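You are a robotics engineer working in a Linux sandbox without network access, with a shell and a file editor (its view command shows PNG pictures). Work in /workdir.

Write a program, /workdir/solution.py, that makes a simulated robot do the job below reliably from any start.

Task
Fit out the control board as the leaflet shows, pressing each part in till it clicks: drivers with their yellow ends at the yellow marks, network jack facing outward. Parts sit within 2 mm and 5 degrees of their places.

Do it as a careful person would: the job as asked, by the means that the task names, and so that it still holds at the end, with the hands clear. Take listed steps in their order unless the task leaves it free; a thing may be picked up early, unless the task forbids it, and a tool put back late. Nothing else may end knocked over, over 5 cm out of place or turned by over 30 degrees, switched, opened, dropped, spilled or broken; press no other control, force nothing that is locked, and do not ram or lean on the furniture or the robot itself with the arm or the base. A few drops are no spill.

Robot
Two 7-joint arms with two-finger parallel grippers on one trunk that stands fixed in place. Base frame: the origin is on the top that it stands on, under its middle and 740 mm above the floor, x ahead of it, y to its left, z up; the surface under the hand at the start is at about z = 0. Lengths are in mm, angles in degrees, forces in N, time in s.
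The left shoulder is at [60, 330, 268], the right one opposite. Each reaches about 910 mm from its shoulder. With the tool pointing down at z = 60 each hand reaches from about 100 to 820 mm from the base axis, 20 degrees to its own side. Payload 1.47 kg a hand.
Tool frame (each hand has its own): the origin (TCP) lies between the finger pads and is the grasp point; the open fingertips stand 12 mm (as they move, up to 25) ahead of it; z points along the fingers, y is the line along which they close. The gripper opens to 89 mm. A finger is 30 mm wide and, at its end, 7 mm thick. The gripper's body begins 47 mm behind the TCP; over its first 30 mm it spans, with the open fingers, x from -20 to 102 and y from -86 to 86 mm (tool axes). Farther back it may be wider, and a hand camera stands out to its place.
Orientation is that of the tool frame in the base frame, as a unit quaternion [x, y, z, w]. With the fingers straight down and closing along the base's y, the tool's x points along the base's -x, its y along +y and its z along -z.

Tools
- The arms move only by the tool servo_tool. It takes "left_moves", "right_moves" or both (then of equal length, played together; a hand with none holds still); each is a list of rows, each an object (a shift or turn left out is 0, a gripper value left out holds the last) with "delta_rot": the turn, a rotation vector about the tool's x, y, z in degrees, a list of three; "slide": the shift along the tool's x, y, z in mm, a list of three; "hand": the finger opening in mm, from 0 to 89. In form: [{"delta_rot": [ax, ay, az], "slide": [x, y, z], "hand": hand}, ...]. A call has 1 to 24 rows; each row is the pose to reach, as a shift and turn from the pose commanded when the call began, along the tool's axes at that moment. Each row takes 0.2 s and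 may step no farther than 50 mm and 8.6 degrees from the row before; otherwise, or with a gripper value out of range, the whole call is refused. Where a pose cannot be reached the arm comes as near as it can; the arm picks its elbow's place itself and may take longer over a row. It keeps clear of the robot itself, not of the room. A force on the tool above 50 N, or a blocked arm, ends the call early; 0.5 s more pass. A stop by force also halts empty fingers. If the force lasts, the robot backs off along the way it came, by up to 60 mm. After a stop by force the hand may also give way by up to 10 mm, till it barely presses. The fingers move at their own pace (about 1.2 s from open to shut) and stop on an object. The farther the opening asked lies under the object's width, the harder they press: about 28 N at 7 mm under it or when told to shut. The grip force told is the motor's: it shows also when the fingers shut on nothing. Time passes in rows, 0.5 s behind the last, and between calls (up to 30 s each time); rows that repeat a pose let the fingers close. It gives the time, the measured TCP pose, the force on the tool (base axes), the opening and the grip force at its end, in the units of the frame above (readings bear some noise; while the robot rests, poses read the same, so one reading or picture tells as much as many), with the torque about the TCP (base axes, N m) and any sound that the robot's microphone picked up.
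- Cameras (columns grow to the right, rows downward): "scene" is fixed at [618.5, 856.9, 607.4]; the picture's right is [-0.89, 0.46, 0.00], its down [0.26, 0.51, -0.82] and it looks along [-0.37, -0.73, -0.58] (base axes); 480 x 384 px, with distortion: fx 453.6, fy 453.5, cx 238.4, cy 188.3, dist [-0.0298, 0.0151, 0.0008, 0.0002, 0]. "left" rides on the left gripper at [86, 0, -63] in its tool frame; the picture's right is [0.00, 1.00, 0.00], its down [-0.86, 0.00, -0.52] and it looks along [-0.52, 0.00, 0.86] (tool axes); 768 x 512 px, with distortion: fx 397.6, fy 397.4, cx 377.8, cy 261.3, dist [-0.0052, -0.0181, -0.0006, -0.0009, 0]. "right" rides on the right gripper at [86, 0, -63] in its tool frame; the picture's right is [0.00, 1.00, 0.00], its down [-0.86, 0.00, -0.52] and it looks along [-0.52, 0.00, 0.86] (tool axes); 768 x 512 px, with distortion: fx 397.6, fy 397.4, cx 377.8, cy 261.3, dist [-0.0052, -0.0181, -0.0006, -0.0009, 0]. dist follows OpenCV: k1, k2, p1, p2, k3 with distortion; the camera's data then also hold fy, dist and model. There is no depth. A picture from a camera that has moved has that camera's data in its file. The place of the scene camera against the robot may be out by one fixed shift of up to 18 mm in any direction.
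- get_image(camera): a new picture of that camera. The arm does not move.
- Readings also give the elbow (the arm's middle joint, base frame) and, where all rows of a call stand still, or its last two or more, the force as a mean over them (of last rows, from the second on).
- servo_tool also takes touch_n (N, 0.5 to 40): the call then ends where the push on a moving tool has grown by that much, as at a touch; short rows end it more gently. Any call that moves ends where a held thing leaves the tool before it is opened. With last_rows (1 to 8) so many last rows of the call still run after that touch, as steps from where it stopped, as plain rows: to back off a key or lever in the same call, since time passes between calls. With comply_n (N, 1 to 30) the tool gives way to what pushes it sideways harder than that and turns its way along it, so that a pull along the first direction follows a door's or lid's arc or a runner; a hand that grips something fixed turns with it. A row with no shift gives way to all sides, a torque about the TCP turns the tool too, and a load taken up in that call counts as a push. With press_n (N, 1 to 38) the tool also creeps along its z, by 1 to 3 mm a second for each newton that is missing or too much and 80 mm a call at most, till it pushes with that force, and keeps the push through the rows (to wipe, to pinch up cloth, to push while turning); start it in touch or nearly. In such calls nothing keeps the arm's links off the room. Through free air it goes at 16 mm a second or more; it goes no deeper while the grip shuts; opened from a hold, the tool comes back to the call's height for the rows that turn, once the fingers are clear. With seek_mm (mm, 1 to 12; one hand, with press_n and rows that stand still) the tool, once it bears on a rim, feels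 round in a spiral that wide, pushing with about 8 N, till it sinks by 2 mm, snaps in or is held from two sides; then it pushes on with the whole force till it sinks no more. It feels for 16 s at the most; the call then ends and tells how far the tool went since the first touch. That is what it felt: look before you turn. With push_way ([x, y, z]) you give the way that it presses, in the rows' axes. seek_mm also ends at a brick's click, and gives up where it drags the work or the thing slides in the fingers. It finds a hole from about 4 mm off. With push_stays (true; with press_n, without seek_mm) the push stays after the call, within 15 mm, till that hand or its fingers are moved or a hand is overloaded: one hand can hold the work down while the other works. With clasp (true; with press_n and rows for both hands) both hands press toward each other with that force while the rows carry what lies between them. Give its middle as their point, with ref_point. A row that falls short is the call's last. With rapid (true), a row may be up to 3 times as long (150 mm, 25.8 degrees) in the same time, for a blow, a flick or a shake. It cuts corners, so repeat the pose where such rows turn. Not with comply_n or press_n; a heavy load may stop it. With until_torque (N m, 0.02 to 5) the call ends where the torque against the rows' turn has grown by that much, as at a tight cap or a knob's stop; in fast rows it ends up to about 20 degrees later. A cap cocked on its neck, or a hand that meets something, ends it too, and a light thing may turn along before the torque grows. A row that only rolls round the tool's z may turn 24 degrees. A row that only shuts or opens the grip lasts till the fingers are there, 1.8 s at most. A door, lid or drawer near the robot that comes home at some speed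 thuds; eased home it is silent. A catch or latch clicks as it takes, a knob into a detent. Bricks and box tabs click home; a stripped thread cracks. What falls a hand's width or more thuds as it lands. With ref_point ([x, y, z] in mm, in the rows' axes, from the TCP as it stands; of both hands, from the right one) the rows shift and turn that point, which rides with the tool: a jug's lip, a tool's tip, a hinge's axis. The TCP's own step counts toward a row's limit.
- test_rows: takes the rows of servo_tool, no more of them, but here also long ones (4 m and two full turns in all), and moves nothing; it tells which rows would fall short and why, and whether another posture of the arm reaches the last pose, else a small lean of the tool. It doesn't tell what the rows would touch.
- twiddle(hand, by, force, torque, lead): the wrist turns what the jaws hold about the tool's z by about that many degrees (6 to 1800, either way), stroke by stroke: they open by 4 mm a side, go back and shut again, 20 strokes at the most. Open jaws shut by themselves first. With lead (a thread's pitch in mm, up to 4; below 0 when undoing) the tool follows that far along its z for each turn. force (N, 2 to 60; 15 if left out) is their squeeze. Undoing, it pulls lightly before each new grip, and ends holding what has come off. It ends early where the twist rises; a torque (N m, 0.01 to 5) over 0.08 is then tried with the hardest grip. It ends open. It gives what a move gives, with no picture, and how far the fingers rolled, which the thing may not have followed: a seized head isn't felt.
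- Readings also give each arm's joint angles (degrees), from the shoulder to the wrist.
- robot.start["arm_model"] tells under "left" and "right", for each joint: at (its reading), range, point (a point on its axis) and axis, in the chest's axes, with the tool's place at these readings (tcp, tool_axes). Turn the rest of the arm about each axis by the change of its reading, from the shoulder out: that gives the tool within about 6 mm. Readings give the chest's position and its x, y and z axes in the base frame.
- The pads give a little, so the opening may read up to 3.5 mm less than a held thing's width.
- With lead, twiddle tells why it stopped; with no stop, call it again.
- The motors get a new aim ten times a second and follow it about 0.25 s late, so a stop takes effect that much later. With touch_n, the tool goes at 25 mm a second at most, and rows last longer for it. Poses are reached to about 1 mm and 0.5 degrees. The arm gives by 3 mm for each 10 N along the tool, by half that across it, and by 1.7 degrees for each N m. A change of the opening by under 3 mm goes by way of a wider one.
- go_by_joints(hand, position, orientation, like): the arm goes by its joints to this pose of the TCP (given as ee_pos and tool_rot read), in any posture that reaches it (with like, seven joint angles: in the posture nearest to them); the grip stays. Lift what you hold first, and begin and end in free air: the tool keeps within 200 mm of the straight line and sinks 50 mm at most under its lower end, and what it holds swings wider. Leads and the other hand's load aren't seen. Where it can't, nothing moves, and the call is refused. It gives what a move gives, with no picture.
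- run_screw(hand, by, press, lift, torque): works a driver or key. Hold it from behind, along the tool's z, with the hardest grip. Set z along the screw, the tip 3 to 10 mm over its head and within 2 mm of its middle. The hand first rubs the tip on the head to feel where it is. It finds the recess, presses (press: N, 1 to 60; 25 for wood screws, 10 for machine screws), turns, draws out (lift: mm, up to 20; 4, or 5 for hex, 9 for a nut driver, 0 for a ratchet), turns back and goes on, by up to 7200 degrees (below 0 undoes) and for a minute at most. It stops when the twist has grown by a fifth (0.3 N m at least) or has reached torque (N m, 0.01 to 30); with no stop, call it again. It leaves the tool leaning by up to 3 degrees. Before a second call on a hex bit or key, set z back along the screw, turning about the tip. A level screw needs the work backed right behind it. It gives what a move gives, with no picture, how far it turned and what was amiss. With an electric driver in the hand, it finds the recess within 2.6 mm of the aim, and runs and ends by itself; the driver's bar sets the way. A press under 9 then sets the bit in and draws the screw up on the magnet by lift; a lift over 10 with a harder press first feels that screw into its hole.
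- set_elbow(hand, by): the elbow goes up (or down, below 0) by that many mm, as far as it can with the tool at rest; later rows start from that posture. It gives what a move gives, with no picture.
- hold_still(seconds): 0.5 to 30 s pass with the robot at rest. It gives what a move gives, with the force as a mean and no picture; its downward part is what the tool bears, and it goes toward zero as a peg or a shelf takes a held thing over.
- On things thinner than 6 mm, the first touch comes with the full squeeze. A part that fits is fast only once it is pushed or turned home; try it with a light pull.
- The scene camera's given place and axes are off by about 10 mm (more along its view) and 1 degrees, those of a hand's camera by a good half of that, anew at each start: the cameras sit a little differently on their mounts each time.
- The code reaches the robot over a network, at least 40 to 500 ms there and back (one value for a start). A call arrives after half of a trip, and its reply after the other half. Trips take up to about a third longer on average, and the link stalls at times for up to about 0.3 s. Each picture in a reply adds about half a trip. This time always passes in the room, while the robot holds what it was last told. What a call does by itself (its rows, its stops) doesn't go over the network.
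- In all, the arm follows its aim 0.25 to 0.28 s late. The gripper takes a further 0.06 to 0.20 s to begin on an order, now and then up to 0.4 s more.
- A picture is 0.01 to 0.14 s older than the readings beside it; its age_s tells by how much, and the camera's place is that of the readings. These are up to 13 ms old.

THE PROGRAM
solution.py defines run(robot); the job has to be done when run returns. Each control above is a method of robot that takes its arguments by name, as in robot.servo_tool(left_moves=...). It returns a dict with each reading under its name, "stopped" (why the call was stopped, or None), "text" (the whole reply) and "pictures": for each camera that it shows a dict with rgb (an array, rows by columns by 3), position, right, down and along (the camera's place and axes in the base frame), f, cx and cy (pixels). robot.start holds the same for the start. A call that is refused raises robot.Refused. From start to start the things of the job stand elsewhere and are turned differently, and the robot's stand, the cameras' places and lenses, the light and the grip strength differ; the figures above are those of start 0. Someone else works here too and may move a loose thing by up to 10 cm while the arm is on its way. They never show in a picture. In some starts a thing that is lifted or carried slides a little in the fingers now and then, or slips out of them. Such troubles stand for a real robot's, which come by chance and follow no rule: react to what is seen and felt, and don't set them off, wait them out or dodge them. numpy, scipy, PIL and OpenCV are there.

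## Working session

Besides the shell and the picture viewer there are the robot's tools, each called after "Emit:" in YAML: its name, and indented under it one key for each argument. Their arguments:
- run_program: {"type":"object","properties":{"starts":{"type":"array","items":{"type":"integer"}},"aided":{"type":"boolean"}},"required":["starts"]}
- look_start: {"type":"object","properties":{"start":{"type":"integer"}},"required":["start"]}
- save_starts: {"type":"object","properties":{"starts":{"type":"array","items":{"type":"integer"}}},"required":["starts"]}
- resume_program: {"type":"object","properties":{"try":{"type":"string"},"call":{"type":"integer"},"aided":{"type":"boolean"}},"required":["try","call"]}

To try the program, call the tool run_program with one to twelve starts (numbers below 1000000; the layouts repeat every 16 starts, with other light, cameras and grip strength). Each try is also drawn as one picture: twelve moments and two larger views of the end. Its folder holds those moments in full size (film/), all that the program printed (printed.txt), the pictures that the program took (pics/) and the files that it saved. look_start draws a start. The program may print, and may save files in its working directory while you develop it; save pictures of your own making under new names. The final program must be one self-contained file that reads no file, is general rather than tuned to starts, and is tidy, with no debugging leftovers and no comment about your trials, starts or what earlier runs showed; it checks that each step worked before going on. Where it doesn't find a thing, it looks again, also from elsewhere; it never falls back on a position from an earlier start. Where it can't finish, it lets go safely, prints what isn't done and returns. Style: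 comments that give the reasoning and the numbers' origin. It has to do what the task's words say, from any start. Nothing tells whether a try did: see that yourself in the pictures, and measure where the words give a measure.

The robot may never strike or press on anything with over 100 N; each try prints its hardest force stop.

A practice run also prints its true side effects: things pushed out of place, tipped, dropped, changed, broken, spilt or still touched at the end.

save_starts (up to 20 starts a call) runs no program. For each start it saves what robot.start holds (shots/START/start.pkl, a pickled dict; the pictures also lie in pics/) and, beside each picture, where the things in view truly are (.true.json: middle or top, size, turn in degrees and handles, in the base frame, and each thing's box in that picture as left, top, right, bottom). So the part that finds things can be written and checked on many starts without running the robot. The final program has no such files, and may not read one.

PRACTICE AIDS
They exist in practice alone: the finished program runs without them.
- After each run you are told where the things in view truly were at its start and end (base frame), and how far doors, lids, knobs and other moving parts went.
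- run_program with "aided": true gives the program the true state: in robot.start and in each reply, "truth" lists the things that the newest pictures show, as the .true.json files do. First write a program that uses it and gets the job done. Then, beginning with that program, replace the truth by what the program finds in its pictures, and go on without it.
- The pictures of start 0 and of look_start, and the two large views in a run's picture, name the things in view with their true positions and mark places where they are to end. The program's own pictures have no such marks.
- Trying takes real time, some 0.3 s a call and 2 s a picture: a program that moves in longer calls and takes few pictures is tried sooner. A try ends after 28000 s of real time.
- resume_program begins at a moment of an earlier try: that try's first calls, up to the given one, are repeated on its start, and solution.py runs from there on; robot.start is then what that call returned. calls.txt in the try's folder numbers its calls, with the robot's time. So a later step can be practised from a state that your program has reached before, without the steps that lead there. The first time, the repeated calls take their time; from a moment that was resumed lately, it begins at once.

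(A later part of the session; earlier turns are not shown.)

```bash
cd /workdir && cat src/edges.py src/vision.py
```

```text
from models import *

NOTHING = np.zeros((0, 16))


def visible_edges(view, shape, pose, others):
    middles, halves = shape.edges
    points = pose(middles)
    pixels = view.project(points)
    along = view.project(pose(middles + halves)) - pixels
    length = np.linalg.norm(along, axis=1)
    which = np.flatnonzero(view.inside(pixels, 6) & (length > 0.7))
    if not len(which):
        return which
    solids = np.vstack([carried(shape.solids, pose.R, pose.p), others])
    material = np.r_[shape.material, np.full(len(others) + 1, -1)]
    sight, aside = points[which] - view.pose.p, 0.8 * along[which, ::-1] * [1, -1] / length[which, None]
    rays = np.vstack([unit(sight), view.rays(pixels[which] + aside), view.rays(pixels[which] - aside)])
    depth, solid, face = (a.reshape(3, -1) for a in cast(solids, view.pose.p, rays))
    depth = np.minimum(depth - np.linalg.norm(sight, axis=1), 100)
    differ = (material[solid[1]] != material[solid[2]]) | (face[1] != face[2]) | (np.abs(depth[1] - depth[2]) > 2.5)
    return which[differ & (depth[0] > -0.3) & (depth.min(0) > -6)]


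def nearest_edges(view, points, ends, reach):
    pixels = view.project(points)
    along = view.project(ends) - pixels
    across = unit(along[:, ::-1] * [1, -1])
    steps = np.arange(-reach - 1, reach + 1.01, 0.5)
    grid = pixels[:, None, None] + steps[:, None, None] * across[:, None, None] + np.linspace(-0.7, 0.7, 5)[:, None] * along[:, None, None]
    profile = cv2.remap(view.tones, grid.reshape(len(points), -1, 2).astype(np.float32), None, cv2.INTER_CUBIC, borderMode=cv2.BORDER_REPLICATE)
    profile = profile.reshape(len(points), len(steps), 5, 3).mean(2)
    slope = np.linalg.norm(profile[:, 2:] - profile[:, :-2], axis=2)
    before, peak, after = slope[:, :-2], slope[:, 1:-1], slope[:, 2:]
    offset = steps[2:-2] + 0.25 * (before - after) / np.minimum(before - 2 * peak + after, -1e-6)
    merit = np.sqrt(peak) * np.exp(-0.5 * (steps[2:-2] / (0.6 * reach)) ** 2) * ((peak >= before) & (peak >= after) & (peak > 2.5))
    best = np.arange(len(points)), merit.argmax(1)
    found = merit[best] > 0
    shift = np.stack([((view.project(points + 0.01 * e) - pixels) * across).sum(1) / 0.01 for e in np.eye(3)], 1)
    return shift, np.where(found, offset[best], 0), np.where(found, peak[best], 0)


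def fit_edges(shape, pose, looks, slack, reaches=(4, 3, 2, 1.5)):
    prior = np.diag(1 / np.square(slack)) if np.ndim(slack) == 1 else slack
    start, (middles, halves) = pose, shape.edges
    for reach in reaches:
        rows = []
        for view, others in looks:
            seen = visible_edges(view, shape, pose, others)
            if len(seen):
                points = pose(middles[seen])
                shift, offset, strength = nearest_edges(view, points, pose(middles[seen] + halves[seen]), reach)
                rows.append(np.c_[shift, np.radians(np.cross(points - pose.p, shift)), offset, strength])
        if not rows:
            return start, 0.0, np.zeros((6, 6))
        rows = np.vstack(rows)
        J, offset, strength, step = rows[:, :6], rows[:, 6], rows[:, 7], np.zeros(6)
        for scale in np.geomspace(reach, reach / 4, 6):
            weight = np.minimum(strength / 20, 1) / (1 + ((offset - J @ step) / scale) ** 2) ** 2 / (scale + 0.3) ** 2
            information = J.T @ (J * weight[:, None])
            step = np.linalg.solve(information + prior, J.T @ (weight * offset) - prior @ pose.since(start))
        pose = pose.moved(step)
    return pose, np.mean((np.abs(offset - J @ step) < 0.7) & (strength > 4)), information


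from edges import *

GREY = np.array([0.07, -0.03])
#          purest tint,  least share of it, with glare,  spread, brightness from, to
PALETTE = {UNKNOWN: ((0.07, -0.04), 0.0, 1.0, 0.025, -3.0, 1.5),
           TABLE: ((-0.008, 0.004), 0.78, 0.0, 0.010, -2.2, 0.6),
           PCB: ((-0.28, -0.23), 0.3, 0.85, 0.025, -2.0, 0.9),
           PLATE: ((0.102, -0.103), 0.3, 0.8, 0.022, -1.5, 0.9),
           BLACK: ((0.00, -0.10), 0.0, 1.0, 0.045, -3.0, -0.9),
           RACK: ((0.055, -0.022), 0.0, 1.0, 0.013, -2.0, -0.2),
           SHINY: ((0.07, -0.05), 0.0, 1.0, 0.035, -0.9, 1.5),
           MIRROR: ((-0.02, 0.11), 0.0, 1.0, 0.035, -1.5, -0.3),
           PAPER: ((0.03, -0.13), 0.0, 1.0, 0.035, -1.4, 0.9),
           SMOKE: ((0.022, -0.012), 0.25, 0.7, 0.011, -0.9, 0.5),
           YELLOW: ((0.21, -0.27), 0.4, 0.4, 0.045, -0.7, 0.9),
           GREEN: ((-0.32, -0.32), 0.4, 0.3, 0.028, -1.8, 0.6),
           NAVY: ((-0.05, 0.27), 0.2, 0.5, 0.020, -1.5, 0.1),
           BLUE: ((-0.12, 0.33), 0.35, 0.4, 0.035, -1.3, 0.1),
           SKY: ((-0.19, 0.14), 0.5, 0.4, 0.060, -1.6, 0.7),
           RED: ((0.65, -0.03), 0.25, 0.4, 0.035, -1.4, 0.7)}
TINTS, LIGHTS = np.linspace(-0.5, 0.75, 256), np.linspace(-3, 1.5, 46)


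@cache
def fitness():
    tints = np.stack(np.meshgrid(TINTS, TINTS, indexing='ij'), -1).reshape(-1, 2) - GREY
    by_tint, by_light = [], []
    for material in MATERIALS:
        purest, least, glare, spread, darkest, brightest = PALETTE[material]
        way = purest - GREY
        share = tints @ way / (way @ way)
        near = lambda lowest: 1 / (1 + (np.linalg.norm(tints - np.clip(share, lowest, 1)[:, None] * way, axis=1) / spread) ** 4)
        by_tint.append(np.maximum(near(least), glare * near(0)))
        by_light.append(0.25 + 0.75 / (1 + ((LIGHTS - np.clip(LIGHTS, darkest, brightest)) / 0.25) ** 2))
    return np.float32(by_tint), np.float32(by_light)


def rung(values, ladder):
    return np.clip((values - ladder[0]) / (ladder[1] - ladder[0]) + 0.5, 0, len(ladder) - 1).astype(np.int32)


def table_colour(rgb):
    pixels = rgb[::4, ::4].reshape(-1, 3) + 1.0
    red, green, blue = pixels.T
    bluish = (blue > 1.17 * red) & (blue < 1.7 * red) & (green > 1.05 * red) & (blue > 0.98 * green) & (blue < 250) & (green > 50)
    if bluish.mean() < 0.08:
        return None
    pixels = pixels[bluish]
    return np.median(pixels / pixels[:, 1:2], axis=0) * np.median(pixels[:, 1])


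@cache
def ray_grid(lens, width, height):
    return np.float32(undistort(lens, np.stack(np.meshgrid(np.arange(0.5, width, 2), np.arange(0.5, height, 2)), -1)))


class Photo(View):
    def __init__(self, picture, mount, table, robot):
        super().__init__(picture, mount)
        self.table, self.robot = np.float32(table), robot

    @property
    def tones(self):
        return self.rgb.astype(np.float32)

    @cached_property
    def colours(self):
        colour = cv2.GaussianBlur(self.tones, (0, 0), 0.7) / self.table + 0.03
        red, green, blue = cv2.split(colour)
        total = red + green + blue
        tint = rung((red - green) / total, TINTS) * len(TINTS) + rung((blue - green) / total, TINTS)
        return tint.astype(np.uint16), rung(np.log(np.maximum(np.maximum(red, green), blue)), LIGHTS).astype(np.uint8)

    def fits(self, material, where=np.s_[:, :]):
        (by_tint, by_light), (tint, light) = fitness(), self.colours
        return by_tint[material, tint[where]] * by_light[material, light[where]]

    def stands_out(self):
        """Pixels whose tint differs from that of their surroundings."""
        around = cv2.resize(cv2.medianBlur(np.ascontiguousarray(self.rgb[4::8, 4::8]), 17), self.rgb.shape[1::-1]) / self.table + 0.03
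        here = cv2.GaussianBlur(self.tones, (0, 0), 1.0) / self.table + 0.03
        return np.abs(here / here.sum(2, keepdims=True) - around / around.sum(2, keepdims=True)).sum(2) > 0.07

    def contrast(self, y, x):
        """How sharply the colour changes at the rim of a patch of pixels."""
        lo, hi = np.maximum([y.min() - 8, x.min() - 8], 0), (y.max() + 9, x.max() + 9)
        tones = np.log(self.rgb[lo[0]:hi[0], lo[1]:hi[1]] + np.float32(15))
        patch = np.zeros(tones.shape[:2], np.uint8)
        patch[y - lo[0], x - lo[1]] = 1
        rim = cv2.morphologyEx(patch, cv2.MORPH_GRADIENT, np.ones((3, 3))) > 0
        step = cv2.morphologyEx(cv2.GaussianBlur(tones, (0, 0), 1.0), cv2.MORPH_GRADIENT, np.ones((5, 5)))
        return np.median(np.linalg.norm(step[rim], axis=1))

    @cached_property
    def grain(self):
        tones = cv2.GaussianBlur(np.sqrt(self.tones), (0, 0), 0.7)
        gx, gy = (cv2.Sobel(tones, -1, *order, scale=1 / 8) for order in ((1, 0), (0, 1)))
        xx, yy, xy = (cv2.transform(a * b, np.ones((1, 3))) for a, b in ((gx, gx), (gy, gy), (gx, gy)))
        return cv2.GaussianBlur(np.dstack([yy - xx, -2 * xy]) / (xx + yy + 0.02)[..., None], (0, 0), 0.8).astype(np.float16)


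class Look:
    """A photo with what would show in it were the thing sought not there."""

    def __init__(self, photo, solids, materials):
        self.photo, self.solids = photo, np.vstack([solids, photo.robot])
        height, width = photo.rgb.shape[:2]
        rays = ray_grid(photo.lens, width, height) @ np.float32(photo.pose.R.T)
        depth, which, _ = cast(self.solids, photo.pose.p, rays)
        whole = lambda a: a.reshape(height // 2, width // 2).repeat(2, 0).repeat(2, 1)
        self.which = whole(which.astype(np.int16))
        self.material = whole(np.r_[materials, [UNKNOWN] * (len(photo.robot) + 1)].astype(np.uint8)[which])
        self.depth, self.fit = whole(np.float32(depth)), photo.fits(self.material)


@cache
def sight_lines(shape):
    k = np.arange(200) + 0.5
    z, angle = 1 - k / 100, k * np.pi * (1 + 5 ** 0.5)
    directions = np.c_[np.sqrt(1 - z * z) * np.cos(angle), np.sqrt(1 - z * z) * np.sin(angle), z]
    points, open_to = np.vstack([shape.skin[0], shape.edges[0]]), []
    for eye in shape.middle + directions * 10 * shape.radius:
        far = np.linalg.norm(points - eye, axis=1)
        open_to.append(cast(shape.solids[shape.material != UNKNOWN], eye, unit(points - eye))[0] > far - 0.3)
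    return directions, np.array(open_to)


def rate(shape, looks, R, p, budget=80000):
    """(score, area seen) of each pose; p is the place of the shape's middle"""
    directions, open_to = sight_lines(shape)
    (patches, normals, material), (middles, halves) = shape.skin, shape.edges
    share = min(1.0, max(budget / len(R), 150) / open_to.shape[1])
    chosen = np.flatnonzero(np.arange(open_to.shape[1]) * 0.618034 % 1 < share)
    points = np.float32(np.vstack([patches, middles]) - shape.middle)
    score, seen = np.zeros(len(R)), np.zeros(len(R))
    for look in looks:
        photo = look.photo
        eye = np.einsum('nij,ni->nj', R, photo.pose.p - p)
        n, k = np.nonzero(open_to[(eye @ directions.T).argmax(1)][:, chosen])
        world = (points[chosen] @ np.float32(R).transpose(0, 2, 1))[n, k] + p[n]
        k, pixels = chosen[k], photo.project(world)
        x, y = np.clip(pixels + 0.5, 0, photo.last).astype(int).T
        sight = eye[n] - points[k]
        far = np.sqrt(np.einsum('ij,ij->i', sight, sight))
        shows = photo.inside(pixels) & (look.depth[y, x] > far - 2)
        i = np.flatnonzero(shows & (k < len(patches)))
        area = np.maximum(np.einsum('ij,ij->i', sight[i], normals[k[i]]), 0) / far[i]
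        score += np.bincount(n[i], area * (photo.fits(material[k[i]], (y[i], x[i])) - look.fit[y[i], x[i]]), len(R))
        seen += np.bincount(n[i], area, len(R))
        i = np.flatnonzero(shows & (k >= len(patches)))
        run = np.einsum('nij,nj->ni', R[n[i]], halves[k[i] - len(patches)])
        dx, dy = (photo.project(world[i] + run) - pixels[i]).T
        grain, length = photo.grain[y[i], x[i]], np.hypot(dx, dy) + 1e-6
        along = (grain[:, 0] * (dx * dx - dy * dy) + grain[:, 1] * 2 * dx * dy) / length ** 2
        score += np.bincount(n[i], shape.step / 3 * 2 * length * far[i] / photo.lens[0] * (along - 0.3), len(R))
    return score / share, seen / share


def search(shape, looks, R, p, spread, axes=np.eye(3)):
    """Best pose near the given ones."""
    chance, spread = np.random.default_rng(0), np.array(spread, float)
    score = rate(shape, looks, R, p)[0]
    for keep in (300, 120, 60, 30, 16, 8, 4):
        best = np.argsort(-score)[:keep]
        R, p, tries = R[best], p[best], max(6, 150 // len(best))
        change = (chance.normal(size=(len(best), tries, 2, 3)) * spread.reshape(2, 3)) @ axes.T
        change[:, 0] = 0
        R = (turn(change[:, :, 1].reshape(-1, 3)).reshape(len(best), tries, 3, 3) @ R[:, None]).reshape(-1, 3, 3)
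        p = (p[:, None] + change[:, :, 0]).reshape(-1, 3)
        score = rate(shape, looks, R, p)[0]
        best = score.reshape(-1, tries).argmax(1) + tries * np.arange(len(best))
        R, p, score, spread = R[best], p[best], score[best], spread * 0.75
    k = score.argmax()
    return Pose(p[k], R[k]) * Pose(-shape.middle)


@cache
def rests(shape):
    """The ways in which it can lie on a flat surface: (rotation, height of its middle)."""
    volume = shape.solids[:, 12:15].prod(1)
    centre = volume @ shape.solids[:, :3] / volume.sum()
    planes = np.unique(ConvexHull(shape.corners).equations.round(4), axis=0)
    ways = []
    for normal, offset in zip(planes[:, :3], planes[:, 3]):
        foot = centre - (centre @ normal + offset) * normal
        if (planes[:, :3] @ foot + planes[:, 3]).max() < 0.02:
            ways.append((Rotation.align_vectors([-UP], [normal])[0].as_matrix(), -(shape.middle @ normal + offset)))
    return ways


class Match:
    def __init__(self, shape, looks, pose, slack, reaches=(3, 2, 1.5)):
        self.pose, self.support, self.information = fit_edges(shape, pose, [(look.photo, look.solids) for look in looks], slack, reaches)
        self.score, self.area = (a[0] for a in rate(shape, looks, self.pose.R[None], self.pose(shape.middle)[None]))

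        self.sure = self.support > 0.72 and self.score > 0.7 * self.area > 0

    def __repr__(self):
        return '%s score %.0f area %.0f support %.2f' % (self.pose, self.score, self.area, self.support)


FLAT, LEVEL, FREE = (3, 3, 0.15, 0.05, 0.05, 8), (3, 3, 3, 1.5, 1.5, 8), (3, 3, 3, 8, 8, 8)
QUARTER_TURNS = Rotation.create_group('O').as_matrix()


def laid(shape, R):
    """The nearest way of lying, and the height of the middle in it."""
    lying, height = max(rests(shape), key=lambda way: way[0][2] @ R[2])
    return Rotation.align_vectors([UP], [R @ lying[2]])[0].as_matrix() @ R, height


def locate(shape, looks, spot):
    chance = np.random.default_rng(1)
    R = np.array([yaw @ lying for lying, _ in rests(shape) for yaw in turn(np.arange(0, 360, 6)[:, None] * UP)])
    pose = search(shape, looks, R, spot + chance.normal(size=(len(R), 3)), (2.5, 2.5, 2.5, 0, 0, 9))
    middle = pose(shape.middle)
    R, heights = map(np.array, zip(*(laid(shape, R) for R in pose.R @ QUARTER_TURNS)))
    on_table = middle[2] < laid(shape, pose.R)[1] + 4
    p = np.tile(middle, (len(R), 1))
    if on_table:
        p[:, 2] = heights
    pose = search(shape, looks, R, p, (1.5, 1.5, 0 if on_table else 1.5, 0, 0, 4))
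    lying = Match(shape, looks, pose, FLAT if on_table else LEVEL)
    if lying.sure:
        return lying
    R = Rotation.random(1200, chance).as_matrix()
    pose = search(shape, looks, R, middle + chance.normal(size=(len(R), 3)), (2, 2, 2, 10, 10, 10))
    pose = search(shape, looks, pose.R @ QUARTER_TURNS, np.tile(pose(shape.middle), (24, 1)), (1, 1, 1, 4, 4, 4))
    leaning = Match(shape, looks, pose, FREE)
    tipped = np.linalg.norm(leaning.pose.since(lying.pose)[3:]) > 5 or abs(leaning.pose(shape.middle)[2] - lying.pose(shape.middle)[2]) > 2
    return leaning if tipped and leaning.score > 1.08 * lying.score and leaning.support > lying.support + 0.1 else lying


def unevenness(shape, looks, pose):
    """Area in mm2 whose brightness is out of line with the rest of its face."""
    total, solids = 0.0, carried(shape.solids, pose.R, pose.p)
    for look in looks:
        photo, corners = look.photo, look.photo.project(pose(shape.corners))
        lo, hi = np.clip([corners.min(0), corners.max(0)], 0, photo.last).astype(int)
        x, y = np.mgrid[lo[0]:hi[0] + 1, lo[1]:hi[1] + 1].reshape(2, -1)
        depth, which, face = cast(solids, photo.pose.p, photo.rays(np.c_[x, y]))
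        label = np.where(depth < look.depth[y, x] + 2, shape.material[which] * 3 + face, -1)
        light = LIGHTS[photo.colours[1][y, x]]
        for region in (label == k for k in np.unique(label[(label >= 0) & (which >= 0)])):
            region &= which >= 0
            total += np.minimum(np.abs(light[region] - np.median(light[region])) / 0.4, 1) @ (depth[region] / photo.lens[0]) ** 2
    return total
```

```bash
cd /workdir && cat src/motion.py
```

```text
from g import *
from scipy.sparse.csgraph import dijkstra
def facing(heading, pitch=0.0):
    return turn([0, 0, heading]) @ turn([0, -pitch, 0]) @ np.diag([-1.0, 1.0, -1.0])

def clearance(movers, others, enough=30.0):
    """movers (n,k,16), others (m,16) or (n,m,16)"""
    if len(movers) > 150 and others.ndim == 2:
        return np.concatenate([clearance(movers[k:k + 150], others, enough) for k in range(0, len(movers), 150)])
    others = np.broadcast_to(others, (len(movers),) + others.shape[-2:])
    size = np.linalg.norm(movers[..., 12:15], axis=-1) + movers[..., 15]
    apart = movers[:, :, None, :3] - others[:, None, :, :3]
    local = np.einsum('nmij,nkmj->nkmi', others[..., 3:12].reshape(others.shape[:2] + (3, 3)), apart)
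    rough = np.linalg.norm(np.maximum(np.abs(local) - others[:, None, :, 12:15], 0), axis=-1) - others[:, None, :, 15] - size[:, :, None]
    n, k, m = np.nonzero(rough < enough)
    a, b, d = movers[n, k], others[n, m], apart[n, k, m]
    A, B = a[:, 3:12].reshape(-1, 3, 3), b[:, 3:12].reshape(-1, 3, 3)
    toward = np.einsum('pi,pij->pj', local[n, k, m] - np.clip(local[n, k, m], -b[:, 12:15], b[:, 12:15]), B)
    back = np.einsum('pij,pj->pi', A, d)
    back = np.einsum('pi,pij->pj', back - np.clip(back, -a[:, 12:15], a[:, 12:15]), A)
    axes = np.concatenate([A, B, np.cross(A[:, :, None], B[:, None]).reshape(-1, 9, 3), toward[:, None], back[:, None]], 1)
    length = np.linalg.norm(axes, axis=-1)
    room = np.abs(axes @ d[:, :, None]) - np.abs(axes @ A.transpose(0, 2, 1)) @ a[:, 12:15, None] - np.abs(axes @ B.transpose(0, 2, 1)) @ b[:, 12:15, None]
    gap = np.where(length > 1e-4, room[..., 0] / np.maximum(length, 1e-4), -np.inf).max(1) - a[:, 15] - b[:, 15]
    least = np.full(len(movers), enough)
    np.minimum.at(least, n, gap)
    return least

def tip(opening):
    return np.sqrt(55 ** 2 - (opening / 2 - 8) ** 2) - 29.8

@cache
def hand_solids(opening, shut=None, margin=0.0):
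    inner, outer = (shut or opening) / 2, opening / 2
    t = tip(max(shut or opening, 16))
    fingers = [block(-15 - margin, 15 + margin, s * inner, s * (outer + thick + margin), t - back, t - front)
               for s in (-1, 1) for front, back, thick in ((0, 5, 8), (5, 14, 10.5), (14, 38, 13))]
    links = [rod((0, s * (outer + 12), t - 40), (0, s * (outer + 32), t - 68), 14) for s in (-1, 1)]
    return np.array(fingers + links + [block(-22, 22, -38, 38, -165, -62, 16), block(-55, -33, -20, 20, -125, -80, 3),
                                       block(72, 108, -19, 19, -105, -62, 3), rod((35, 0, -122), (85, 0, -92), 10)])


class Chain:
    def __init__(self, model, chest):
        self.at = np.radians(model['at'])
        self.limits = np.radians(model['range']).T + np.radians([[5], [-5]])
        self.limits[0, [3, 5]] = np.radians([38, 14])
        self.points, self.axes = np.array(model['point']) + chest, unit(model['axis'])
        self.tool = Pose(np.array(model['tcp']) + chest, Rotation.from_matrix(np.array(model['tool_axes']).T).as_matrix())
        self.K = np.array([np.cross(np.eye(3), a) for a in self.axes])
        P, A = self.points, self.axes
        foot = P[0] * [1, 1, 0]
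        self.column = np.array([rod(foot, P[0], 52), block(foot[0] - 45, foot[0] + 45, foot[1] - 45, foot[1] + 45, -20, -8, 22)])
        self.links = [(1, rod(P[1] - 70 * A[1], P[1] + 70 * A[1], 60)), (2, rod(P[1], P[2], 58)),
                      (3, rod(P[3] - 50 * A[3], P[3] + 50 * A[3], 58)), (3, rod(P[3], P[4], 70)),
                      (5, rod(P[5] - 45 * A[5], P[5] + 45 * A[5], 50)), (5, rod(P[6] - 30 * self.tool.R[:, 2], P[6] - 105 * self.tool.R[:, 2], 48))]

    def frames(self, q):
        R, p, out = np.tile(np.eye(3), (len(q), 1, 1)), np.zeros((len(q), 3)), []
        for d, K, point in zip((q - self.at).T, self.K, self.points):
            step = np.eye(3) + np.sin(d)[:, None, None] * K + (1 - np.cos(d))[:, None, None] * (K @ K)
            on_axis = R @ point + p
            R = R @ step
            p = on_axis - R @ point
            out.append((R, p))
        return out + [(R @ self.tool.R, R @ self.tool.p + p)]

    def poses(self, q):
        return [Pose(p, R) for R, p in zip(*self.frames(np.atleast_2d(q))[-1])]

    def solve(self, poses, seed=None):
        goal_p, goal_R = np.array([g.p for g in poses]), np.array([g.R for g in poses])
        if seed is None:
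            wrist = goal_p - 215 * goal_R[:, :, 2] - self.points[0]
            q = np.tile([0, 0, 0, 1.7, 0, 1.4, 0], (len(poses), 1))
            q[:, 0] = np.arctan2(wrist[:, 1], wrist[:, 0]) * self.axes[0, 2]
        else:
            q = np.array(np.broadcast_to(seed, (len(poses), 7)))
        todo = np.arange(len(q))
        for _ in range(30):
            frames = self.frames(q[todo])
            R, p = frames[-1]
            miss = np.c_[(goal_p[todo] - p) / 300, Rotation.from_matrix(goal_R[todo] @ R.transpose(0, 2, 1)).as_rotvec()]
            axes = np.stack([F @ a for (F, _), a in zip(frames, self.axes)], 1)
            points = np.stack([F @ a + t for (F, t), a in zip(frames, self.points)], 1)
            J = np.concatenate([np.cross(axes, p[:, None] - points) / 300, axes], 2)
            J[:, 2] = 0
            step = np.linalg.solve(J @ J.transpose(0, 2, 1) + 1e-3 * np.eye(7), J @ miss[:, :, None])[..., 0]
            new = q[todo] + step / np.maximum(1, np.abs(step[:, :6]).max(1, keepdims=True) / 0.5)
            new[:, :6] = np.clip(new[:, :6], *self.limits[:, :6])
            q[todo] = new
            todo = todo[np.abs(miss).max(1) > 1e-3]
            if not len(todo):
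                break
        if seed is None:
            q[:, 6] = (q[:, 6] + np.pi) % (2 * np.pi) - np.pi
        q[todo] = np.nan
        q[np.abs(q[:, 6]) > self.limits[1, 6]] = np.nan
        return q

    def solids(self, q, hand):
        frames = self.frames(np.atleast_2d(q))
        return np.concatenate([carried(s, *frames[k]) for k, s in self.links] + [carried(hand, *frames[-1])], 1)


LOW = block(-2000, 2000, -2000, 2000, 0, 24)


class Trouble(Exception):
    pass


class NoWay(Trouble):
    pass


class Arm:
    def __init__(self, robot, side, scene):
        self.robot, self.side, self.scene = robot, side, scene
        self.chain = Chain(robot.start['arm_model'][side], np.array(robot.start['chest position']))
        self.other = self.parking = self.load = self.grasp = self.table = None
        self.clicked = False
        self.read(robot.start)
        self.aim, self.mount = self.pose, Pose()
        self.camera = self.pose.inv() * View(robot.start['pictures'][side]).told

    def read(self, reply):
        get = lambda name: np.array(reply[f'{self.side}_{name}'], float)
        self.pose = Pose(get('ee_pos'), Rotation.from_quat(get('tool_rot')).as_matrix())
        self.q, self.force, self.opening = np.radians(get('joint angles')), get('ft_force'), float(get('grip_width'))
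        self.reply, self.clicked = reply, self.clicked or any(word in reply['text'] for word in ('snap', 'click'))
        if self.load:
            self.load.pose = self.pose * self.grasp.pose.inv()

    def hand(self):
        solids = hand_solids(round(self.opening))
        if self.load is None:
            return solids
        held = self.grasp.pose.inv()
        return np.vstack([solids, carried(self.load.shape.bulk, held.R, held.p)])

    def body(self, q=None, hand=None):
        return np.vstack([self.chain.column, self.chain.solids(self.q if q is None else q, self.hand() if hand is None else hand)[0]])

    def surroundings(self, without=()):
        """What is in the way once the other arm is parked."""
        return np.vstack([self.scene.obstacles(without), self.other.body(self.other.parking, hand_solids(60))])

    def room_for(self, q, obstacles, hand=None):
        q = np.atleast_2d(q)
        gaps, ok = np.full(len(q), -np.inf), np.isfinite(q[:, 0])
        if ok.any():
            solids = self.chain.solids(q[ok], self.hand() if hand is None else hand)
            own = np.concatenate([solids[:, :2], np.tile(self.chain.column, (len(solids), 1, 1))], 1)
            gaps[ok] = np.minimum(clearance(solids, obstacles), clearance(solids[:, 4:], own))
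        return gaps

    def send(self, poses, opening=None, **options):
        for first in range(0, len(poses), 24):
            batch, rows = poses[first:first + 24], []
            for pose in batch:
                step = self.aim.inv() * pose
                rows.append({'slide': step.p.tolist(), 'delta_rot': step.since(Pose())[3:].tolist()})
                if opening is not None:
                    rows[-1]['hand'] = float(np.clip(opening, 0, 89))
            self.read(self.robot.servo_tool(**{f'{self.side}_moves': rows}, **options))
            self.aim = self.pose if self.reply['stopped'] else batch[-1]
            if self.reply['stopped']:
                return False
        return True

    def slide(self, goal, step=30.0, **options):
        """Straight to the goal; False if something stopped the hand."""
        change = goal.since(self.aim)
        length = np.linalg.norm(change[:3])
        n = int(max(1, np.ceil(length / step), np.ceil(np.linalg.norm(change[3:]) / 8)))
        shares = np.arange(1, n + 1) / n
        if 'touch_n' in options and length > 4:
            shares = np.r_[shares * (1 - 3 / length), 1 - np.array([2, 1, 0]) / length]
        return self.send([self.aim.moved(change * share) for share in shares], **options)

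    def check(self, goal):
        if self.reply['stopped'] or np.linalg.norm(self.pose.p - goal.p) > 5:
            self.aim = self.pose
            raise Trouble(f"the {self.side} hand did not arrive: {self.reply['stopped'] or 'out of reach'}")

    def line(self, goal, **options):
        if self.slide(goal, **options) and np.linalg.norm(self.pose.p - goal.p) > 2.5:
            self.aim = self.pose
            self.slide(goal, **options)
        self.check(goal)

    def seek(self, force):
        """Press down and feel for the hole; returns how far the hand sank."""
        before = self.pose.p[2]
        if self.send([self.aim] * 3, press_n=force, seek_mm=4, push_way=(-self.aim.R[2]).tolist()):
            self.aim = self.aim.moved(UP * (self.pose.p[2] - self.aim.p[2] - 0.3 * self.force[2]))
        return before - self.pose.p[2]

    def settle(self, goal, within=0.3, **options):
        self.line(goal, **options)
        for _ in range(5):
            miss = self.pose.since(goal)
            if np.linalg.norm(miss[:3]) < within and np.linalg.norm(miss[3:]) < 0.4:
                break
            self.aim = self.aim.moved(0.65 * miss)
            self.send([goal, goal], **options)
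            self.check(goal)

    def grip(self, opening):
        self.send([self.aim] * 2, opening)

    def pinches(self, grasp):
        return max(grasp.width - 4, 0.5) < self.opening < grasp.width + 2

    def check_load(self):
        if not self.pinches(self.grasp):
            raise Trouble(f'the {self.load.kind.name} slipped out')

    def between(self, a, b):
        poses = self.chain.poses(np.linspace(a, b, 9))
        steps = np.array([v.since(u) for u, v in zip(poses, poses[1:])])
        n = 8 * max(np.linalg.norm(steps[:, :3], axis=1).max() / 12, np.linalg.norm(steps[:, 3:], axis=1).max() / 5)
        return np.linspace(a, b, int(n) + 2)

    def route(self, goal):
        obstacles = np.vstack([self.scene.obstacles(), self.other.body(), LOW])
        need = np.clip(self.room_for([self.q, goal], obstacles).min() - 1.0, 0.0, 8.0)
        free = lambda a, b: self.room_for(self.between(a, b), obstacles).min() > need
        if free(self.q, goal):
            return [goal]
        nodes = [self.q, goal]
        for q in (self.q, goal):
            pose = self.chain.poses(q)[0]
            inward = unit((self.chain.points[0] - pose.p) * [1, 1, 0])
            shifts = [inward * back + UP * up for up, back in ((40, 0), (120, 0), (240, 0), (120, 100), (240, 150))]
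            nodes += list(self.chain.solve([pose.moved(shift) for shift in shifts + [-70 * pose.R[:, 2], -150 * pose.R[:, 2]]], q))
        for base, roll in product((self.q[0], goal[0], (self.q[0] + goal[0]) / 2), (self.q[6], goal[6])):
            for shoulder, elbow in ((-30, 115), (-10, 80), (-45, 95)):
                nodes.append(np.r_[base, np.radians([shoulder, 0, elbow, 0, 180 - elbow - shoulder]), roll])
        nodes = np.array(nodes)
        nodes = nodes[(self.room_for(nodes, obstacles) > need) | (np.arange(len(nodes)) < 2)]
        cost = np.linalg.norm((nodes[:, None] - nodes) * [1, 1, 1, 1, 0.5, 0.5, 0.3], axis=2) + 0.2
        checked = set()
        while True:
            total, before = dijkstra(cost, indices=0, return_predecessors=True)
            if np.isinf(total[1]):
                raise NoWay(f'the {self.side} arm finds no clear way')
            way = [1]
            while way[0]:
                way.insert(0, before[way[0]])
            for leg in zip(way, way[1:]):
                if leg not in checked and not free(*nodes[list(leg)]):
                    cost[leg] = cost[leg[::-1]] = np.inf
                    break
                checked.add(leg)
            else:
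                return list(nodes[way[1:]])

    def swing(self, q):
        middle, pose = self.chain.poses([(self.q + q) / 2, q])
        if np.linalg.norm(np.cross(middle.p - pose.p, self.pose.p - pose.p)) > 130 * np.linalg.norm(self.pose.p - pose.p) + 1:
            self.swing((self.q + q) / 2)
            return self.swing(q)
        try:
            self.read(self.robot.go_by_joints(hand=self.side, position=pose.p.tolist(), like=np.degrees(q).tolist(),
                                              orientation=Rotation.from_matrix(pose.R).as_quat().tolist()))
            self.aim = pose
        except self.robot.Refused as refusal:
            log('refused', refusal, pose, np.degrees(q - self.q).round())
            if np.abs(q - self.q).max() > 1.0:
                self.swing((self.q + q) / 2)
                return self.swing(q)
            self.send(self.chain.poses(self.between(self.q, q)[1:]))
        self.check(pose)

    def travel(self, goal):
        for corner in self.route(goal):
            self.swing(corner)

    def parked(self):
        return np.abs(self.q - self.parking).max() < 0.3

    def park(self):
        if not self.parked():
            self.travel(self.parking)
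```

```bash
cd /workdir && cat src/scene.py
```

```text
from vision import *
from motion import *
from collections import Counter, namedtuple
from contextlib import contextmanager


class Kind:
    def __init__(self, name, shape, either_way=False, twin=None, inner=None):
        self.name, self.shape, self.inner = name, shape, inner or shape
        self.turns = [Pose(), Pose(R=turn([0, 0, 180]))] if either_way else [Pose()]
        self.twin = twin and Pose(shape.middle, turn(twin)) * Pose(-shape.middle)


BLUE_DRIVER, RED_DRIVER = Kind('blue driver', driver(BLUE)), Kind('red driver', driver(RED))
BLUE_FUSE, RED_FUSE = Kind('blue fuse', fuse(SKY), True), Kind('red fuse', fuse(RED), True)
NETWORK_MODULE = Kind('network module', NETWORK)
FUSE_COVER = Kind('fuse cover', COVER, True, (180, 0, 0), HOLLOW_COVER)
TERMINAL_BLOCK = Kind('terminal block', TERMINAL, False, (0, 0, 180))
STEPS = [(BLUE_DRIVER, (-57, 24, 2.4)), (BLUE_DRIVER, (-27, 24, 2.4)), (BLUE_DRIVER, (3, 24, 2.4)), (RED_DRIVER, (33, 24, 2.4)),
         (NETWORK_MODULE, (-8, -26, 2.4)), (BLUE_FUSE, (-48, -28, 2.9)), (RED_FUSE, (-68, -28, 2.9)), (FUSE_COVER, (-58, -28, 0)),
         (TERMINAL_BLOCK, (34, -34, 1.4)), (TERMINAL_BLOCK, (64, -34, 1.4))]
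SOCKET_TOP, PCB_TOP = 9.0, 15.6
Family = namedtuple('Family', 'kinds area contrast height')
FAMILIES = [Family({RED_DRIVER: RED, RED_FUSE: RED}, 25, 0.2, 9), Family({BLUE_DRIVER: BLUE, NETWORK_MODULE: NAVY, BLUE_FUSE: SKY}, 30, 0.2, 9),
            Family({TERMINAL_BLOCK: GREEN}, 85, 0.2, 11), Family({FUSE_COVER: SMOKE, NETWORK_MODULE: SHINY}, 280, 0.09, 15)]
STEEP, GLARE = 0.57, 0.96
TRUNK = np.array([block(-15, 15, -15, 15, -30, 8, 36), block(-45, 42, -32, 32, 38, 88), block(-105, 70, -28, 28, 86, 105),
                  rod((-15, 0, 102), (-150, 0, 780), 25)])


def placed(solids, pose):
    return carried(solids, pose.R, pose.p)


def shifted(solids, shifts):
    return solids + np.pad(shifts, ((0, 0), (0, 13)))[:, None]


class Thing:
    def __init__(self, kind, pose):
        self.kind, self.shape, self.pose, self.seated, self.held = kind, kind.shape, pose, False, False

    @property
    def middle(self):
        return self.pose(self.shape.middle)


class Hint:
    """A patch of colour that nothing known explains."""

    def __init__(self, middle, family, fits, distance):
        self.middle, self.family, self.fits, self.distance = middle, family, fits, distance


def apart(a, b):
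    return np.linalg.norm((a - b)[..., :2], axis=-1)


def hidden(points, eye, solids):
    return cast(solids, eye, unit(points - eye))[0] < np.linalg.norm(points - eye, axis=1) - 2


def in_view(points, camera, solids):
    x, y, z = camera.inv()(points).T
    steepness = unit(camera.p - points)[:, 2]
    good = (np.abs(x) < 0.85 * z) & (np.abs(y) < 0.55 * z) & (steepness > STEEP + 0.05) & (steepness < GLARE)
    if len(solids):
        good[good] = ~hidden(points[good], camera.p, solids)
    return good


class Scene:
    def __init__(self):
        self.board = self.sheet = self.rack = None
        self.things, self.hints, self.dismissed, self.failures, self.unseen = [], [], [], [], np.zeros((0, 3))

    def loose(self):
        return [thing for thing in self.things if not thing.seated and not thing.held]

    def furniture(self):
        """(solids, material) of the bench and the leaflet"""
        if self.board is None:
            return [(block(-2000, 2000, -2000, 2000, -100, 0), TABLE)]
        bench = Pose(self.board.p * [1, 1, 0], self.board.R)
        items = [(placed(block(-560, 900, -370, 400, -100, 0), bench), TABLE), (placed(block(-900, 900, 400, 500, 0, 1500), bench), UNKNOWN)]
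        if self.sheet:
            items += [(placed(SHEET.solids, self.sheet), PAPER), (placed(EASEL, self.sheet * LEANING.inv()), UNKNOWN)]
        return items

    def shapes(self, without):
        return [(shape, pose, None) for shape, pose in ((BOARD, self.board), (RACK_SHAPE, self.rack)) if pose and shape not in without] + [
            (thing.shape, thing.pose, thing) for thing in self.things if thing not in without]

    def contents(self, without=()):
        """Solids, with the material and the owner of each."""
        items = [(np.reshape(solids, (-1, 16)), material, None) for solids, material in self.furniture()]
        items += [(placed(shape.solids, pose), shape.material, thing) for shape, pose, thing in self.shapes(without)]
        return (np.vstack([solids for solids, _, _ in items]), np.concatenate([np.broadcast_to(m, len(solids)) for solids, m, _ in items]),
                [thing for solids, _, thing in items for _ in solids])

    def look(self, photo, without=()):
        solids, materials, owners = self.contents(without)
        look = Look(photo, solids, materials)
        look.owners = owners + [None] * (len(photo.robot) + 1)
        return look

    def obstacles(self, without=(), fine=False):
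        solids = [solids for solids, _ in self.furniture()] + [TRUNK]
        if self.sheet is None:
            solids.append(block(230, 2000, -2000, 2000, 0, 275))
        solids += [placed(shape.solids if fine else shape.bulk, pose) for shape, pose, thing in self.shapes(without) if not (thing and thing.held)]
        for x, y, z in (hint.middle for hint in self.hints):
            solids.append(block(x - 12, x + 12, y - 12, y + 12, 0, z + 12, 8))
        return np.vstack(solids)

    def on_board(self, point, margin=0):
        return (np.abs(self.board.inv()(point)[:2]) < BOARD.hi[1, :2] + margin).all()

    def over_pcb(self, point):
        return (np.abs(self.board.inv()(point)[:2]) < BOARD.hi[0, :2] - 3).all()

    def pinned(self, thing):
        """Whether some of the part is under the PCB, so that it cannot be lifted where it is."""
        return clearance(placed(thing.shape.solids, thing.pose.moved(3 * UP))[None], placed(BOARD.solids[0], self.board))[0] < 0

    def on_bench(self, points):
        return (np.abs(self.board.inv()(points)[..., :2]) < (540, 340)).all(-1) & (points[..., 0] > -50)

    def cells(self, radius):
        """A grid of points over the bench round the board."""
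        steps = np.arange(-radius, radius + 1, 30)
        points = self.board([(u, v, 12) for u in steps for v in steps])
        return points[self.on_bench(points) & (apart(points, self.board.p) < radius)]

    def spot_hints(self, look):
        photo, found = look.photo, []
        known = np.array([owner is not None for owner in look.owners])[look.which]
        shrunk = lambda mask, size: cv2.erode(mask.view(np.uint8), np.ones((size, size))) > 0
        open_view = shrunk(~known & (look.material != UNKNOWN) & (look.material != PAPER), 7) & photo.stands_out()
        for family in FAMILIES:
            fits = {kind: photo.fits(colour) for kind, colour in family.kinds.items()}
            new = (np.max(list(fits.values()), 0) > look.fit + 0.45) & (shrunk(look.material == TABLE, 9) if FUSE_COVER in fits else open_view)
            new = cv2.morphologyEx(new.view(np.uint8), cv2.MORPH_OPEN, np.ones((2, 2)))
            count, labels = cv2.connectedComponents(cv2.dilate(new, np.ones((5, 5))))
            ys, xs = np.nonzero(new)
            for label in range(1, count):
                y, x = ys[labels[ys, xs] == label], xs[labels[ys, xs] == label]
                depth, ray = np.median(look.depth[y, x]), photo.rays([x.mean(), y.mean()])[0]
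                area = len(y) * (depth / photo.lens[0]) ** 2
                if family.area < area < 3500 and -ray[2] > STEEP and photo.contrast(y, x) > family.contrast:
                    hint = Hint(photo.pose.p + ray * (depth + family.height / ray[2]), family, {kind: fit[y, x].mean() for kind, fit in fits.items()}, depth)
                    if self.on_bench(hint.middle):
                        found.append(hint)
        return found

    def shows(self, look, point, radius=10):
        """Whether nothing hides the place."""
        points = point + radius * np.array([[0, 0, 0], [1, 0, 0], [-1, 0, 0], [0, 1, 0], [0, -1, 0]])
        pixels = look.photo.project(points)
        if not look.photo.inside(pixels, 10).all():
            return False
        x, y = pixels.astype(int).T
        return (look.depth[y, x] > np.linalg.norm(points - look.photo.pose.p, axis=1) - 25).all()

    def unexplained(self, hints):
        return [hint for hint in hints if not any(apart(hint.middle, thing.middle) < 0.8 * thing.shape.radius for thing in self.things if not thing.held)
                and not any(apart(hint.middle, old.middle) < 12 and hint.family is old.family for old in self.dismissed)]

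    def cross_off(self, photo):
        self.unseen = self.unseen[~in_view(self.unseen, photo.pose, np.vstack([self.contents()[0], photo.robot]))]

    def dismiss(self, hint):
        self.dismissed.append(hint)
        self.hints = self.unexplained(self.hints)

    def lose(self, thing):
        """Its pose is no longer known; what is left is a hint to look there."""
        self.things.remove(thing)
        family = next(family for family in FAMILIES if thing.kind in family.kinds)
        spot = thing.middle * [1, 1, 0] + UP * (family.height + PCB_TOP * self.on_board(thing.middle))
        self.hints.append(Hint(spot, family, {kind: float(kind is thing.kind) for kind in family.kinds}, np.inf))
        self.dismissed = [hint for hint in self.dismissed if apart(hint.middle, spot) > 60]

    def confirm(self, thing, photo):
        """Whether the photo shows the thing where it is thought to be."""
        match = Match(thing.shape, [self.look(photo, [thing])], thing.pose, (1.5, 1.5, 1.5, 3, 3, 3))
        moved = photo.project(match.pose(thing.shape.corners)) - photo.project(thing.pose(thing.shape.corners))
        off = np.linalg.norm(moved, axis=1).mean() * np.linalg.norm(thing.middle - photo.pose.p) / photo.lens[0]
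        log('confirm', thing.kind.name, match.pose.since(thing.pose), 'off %.2f score %.0f area %.0f support %.2f' % (off, match.score, match.area, match.support))
        coloured = match.score > 0.25 * match.area or thing.kind is FUSE_COVER and match.support > 0.7
        return off < (2.0 if thing.seated else 1.3) and match.area > 30 and match.support > 0.4 and coloured

    def entry(self, thing, seat):
        """How far above its seat a part begins to meet what is there."""
        lifts = np.arange(0, 30, 0.5)
        bulks = np.array([placed(thing.shape.bulk, seat.moved(UP * lift)) for lift in lifts])
        return lifts[np.argmax(clearance(bulks, self.obstacles([thing], fine=True), 1.0) > 0)]

    def update(self, photo):
        """Forget what is gone and note what is new."""
        look = self.look(photo)
        for thing in self.loose():
            pixels = np.array([owner is thing for owner in look.owners])[look.which]
            if self.shows(look, thing.middle) and pixels.sum() > 60 and look.fit[pixels].mean() < 0.25:
                log('gone', thing.kind.name, thing.middle, look.fit[pixels].mean())
                self.things.remove(thing)
                return self.update(photo)
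        self.cross_off(photo)
        found = self.unexplained(self.spot_hints(look))
        alike = lambda a, b: a.family is b.family and apart(a.middle, b.middle) < 22

        def outdated(hint):
            sight = photo.pose.p - hint.middle
            if np.linalg.norm(sight) > max(hint.distance, 260) or not self.shows(look, hint.middle):
                return False
            x, y = photo.project(hint.middle).astype(int)
            bare = look.fit[y - 8:y + 9, x - 8:x + 9].mean() > 0.5 and STEEP < unit(sight)[2] < GLARE
            return bare or any(alike(hint, new) for new in found)

        self.hints = [hint for hint in self.hints if not outdated(hint)]
        self.hints += [new for new in found if not any(alike(new, old) for old in self.hints)]
        return found

    def identify(self, photos, spot, kinds):
        looks = [self.look(photo) for photo in photos]
        kind, match = max(((kind, locate(kind.shape, looks, spot)) for kind in kinds), key=lambda pair: pair[1].score * (1 + pair[1].support))
        log('identify', spot, kind.name, match)
        each = np.array([rate(kind.shape, [look], match.pose.R[None], match.pose(kind.shape.middle)[None]) for look in looks])[..., 0]
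        log('   each', each.ravel())
        if match.score < 0.4 * match.area or match.support < 0.4 or (each[:, 0] < 0.1 * each[:, 1]).any() or each[:, 1].min() < 25:
            return None
        thing = Thing(kind, right_way_round(kind, looks, match.pose, LEVEL))
        self.things.append(thing)
        self.hints = self.unexplained(self.hints)
        return thing

    def find_board(self, photo):
        looks = [self.look(photo, [BOARD])]
        green = cv2.blur(np.float32(photo.fits(PCB) - photo.fits(UNKNOWN) > 0.5), (61, 61))
        y, x = np.unravel_index(green.argmax(), green.shape)
        R = turn(np.arange(0, 360, 0.5)[:, None] * UP)
        p = photo.on_level([x, y], PCB_TOP) + BOARD.middle + np.random.default_rng(0).normal(size=(len(R), 3)) * [25, 25, 0]
        pose = search(BOARD, looks, R, p, (20, 20, 3, 0, 0, 8))
        options = [self.place_board(looks, pose * Pose(R=turn([0, 0, yaw]))) for yaw in (0, 180)]
        match = max(options, key=lambda match: match.support)
        log('board', options)
        if match.support > 0.5 and match.area > 12000:
            self.board = Pose([*match.pose.p[:2], PCB_TOP], laid(BOARD, match.pose.R)[0])

    def place_board(self, looks, pose):
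        pose = search(BOARD, looks, pose.R[None], pose(BOARD.middle)[None], (5, 5, 5, 0.5, 0.5, 1))
        return Match(BOARD, looks, pose, (10, 10, 10, 2, 2, 2), (6, 4, 3, 2, 1.5))

    def find_fixture(self, shape, photos, standing, yaws):
        looks, chance = [self.look(photo, [shape]) for photo in photos], np.random.default_rng(0)
        R = turn(chance.uniform(*yaws, 2500)[:, None] * UP) @ self.board.R @ standing.R
        p = self.board(chance.uniform((-400, -250, 0), (400, 380, 0), (len(R), 3)))
        p[:, 2] = standing(shape.middle)[2]
        pose = search(shape, looks, R, p, (20, 20, 0, 0, 0, 8))
        pose = search(shape, looks, pose.R @ np.array([np.eye(3), turn([0, 0, 90 * (shape is RACK_SHAPE)])]), np.tile(pose(shape.middle), (2, 1)), (4, 4, 0, 0, 0, 2))
        match = Match(shape, looks, pose, (5, 5, 0.1, 0.05, 0.05, 3), (6, 4, 3, 2))
        log('fixture', match)
        return match.pose if match.score > 0.4 * match.area > 1500 else None

    def find_fixtures(self, photos):
        self.sheet = None
        self.sheet = self.find_fixture(SHEET, photos, LEANING, (-35, 35))
        self.rack = self.find_fixture(RACK_SHAPE, photos, Pose(), (0, 90))

    def calibrate(self, arms, photos):
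        """photos: (arm, photo)"""
        measured = []
        for arm, photo in photos:
            match = self.place_board([self.look(photo, [BOARD])], self.board)
            if match.support > 0.5 and match.area > 12000:
                spread = 4 * np.linalg.inv(match.information) + np.diag(np.square([0.15, 0.15, 0.2, 0.04, 0.04, 0.04]))
                measured.append((arm, photo.told, photo.pose.inv() * match.pose, np.linalg.inv(spread)))
        sigma = np.array([8, 8, 8, 1, 1, 1] * 2 + [50, 50, 0.01, 0.001, 0.001, 10])
        for round_ in range(5):
            H, g, misses = np.diag(sigma ** -2), np.zeros(18), []
            g[:12] = -np.concatenate([arm.mount.since(Pose()) for arm in arms]) / sigma[:12] ** 2
            for arm, told, in_camera, weight in measured:
                k, camera = 6 * arms.index(arm), told * arm.mount
                seen = camera * in_camera
                miss, J = seen.since(self.board), np.c_[np.zeros((6, 12)), -np.eye(6)]
                J[:3, k:k + 3] = J[3:, k + 3:k + 6] = camera.R
                J[:3, k + 3:k + 6] = np.radians(np.cross(camera.R.T, seen.p - camera.p).T)
                weight = weight / (1 + (round_ > 1) * (miss @ weight @ miss) / 20)
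                H, g = H + J.T @ weight @ J, g - J.T @ weight @ miss
                misses.append(miss)
            step = np.linalg.solve(H, g)
            for k, arm in enumerate(arms):
                arm.mount = arm.mount * Pose().moved(step[6 * k:6 * k + 6])
            self.board = self.board.moved(step[12:])
        for arm, photo in photos:
            photo.pose = photo.told * arm.mount
        log('calibrated', len(measured), len(photos), self.board, [arm.mount.since(Pose()) for arm in arms], np.std(misses, 0))
        return [sum(arm is who for who, *_ in measured) for arm in arms]


def right_way_round(kind, looks, pose, slack):
    if not kind.twin:
        return pose
    options = [Match(kind.shape, looks, option, np.array(slack) / 10) for option in (pose, pose * kind.twin)]
    merit = [match.score - 2 * unevenness(kind.inner, looks, match.pose) for match in options]
    log('twin', merit)
    return options[np.argmax(merit)].pose
```

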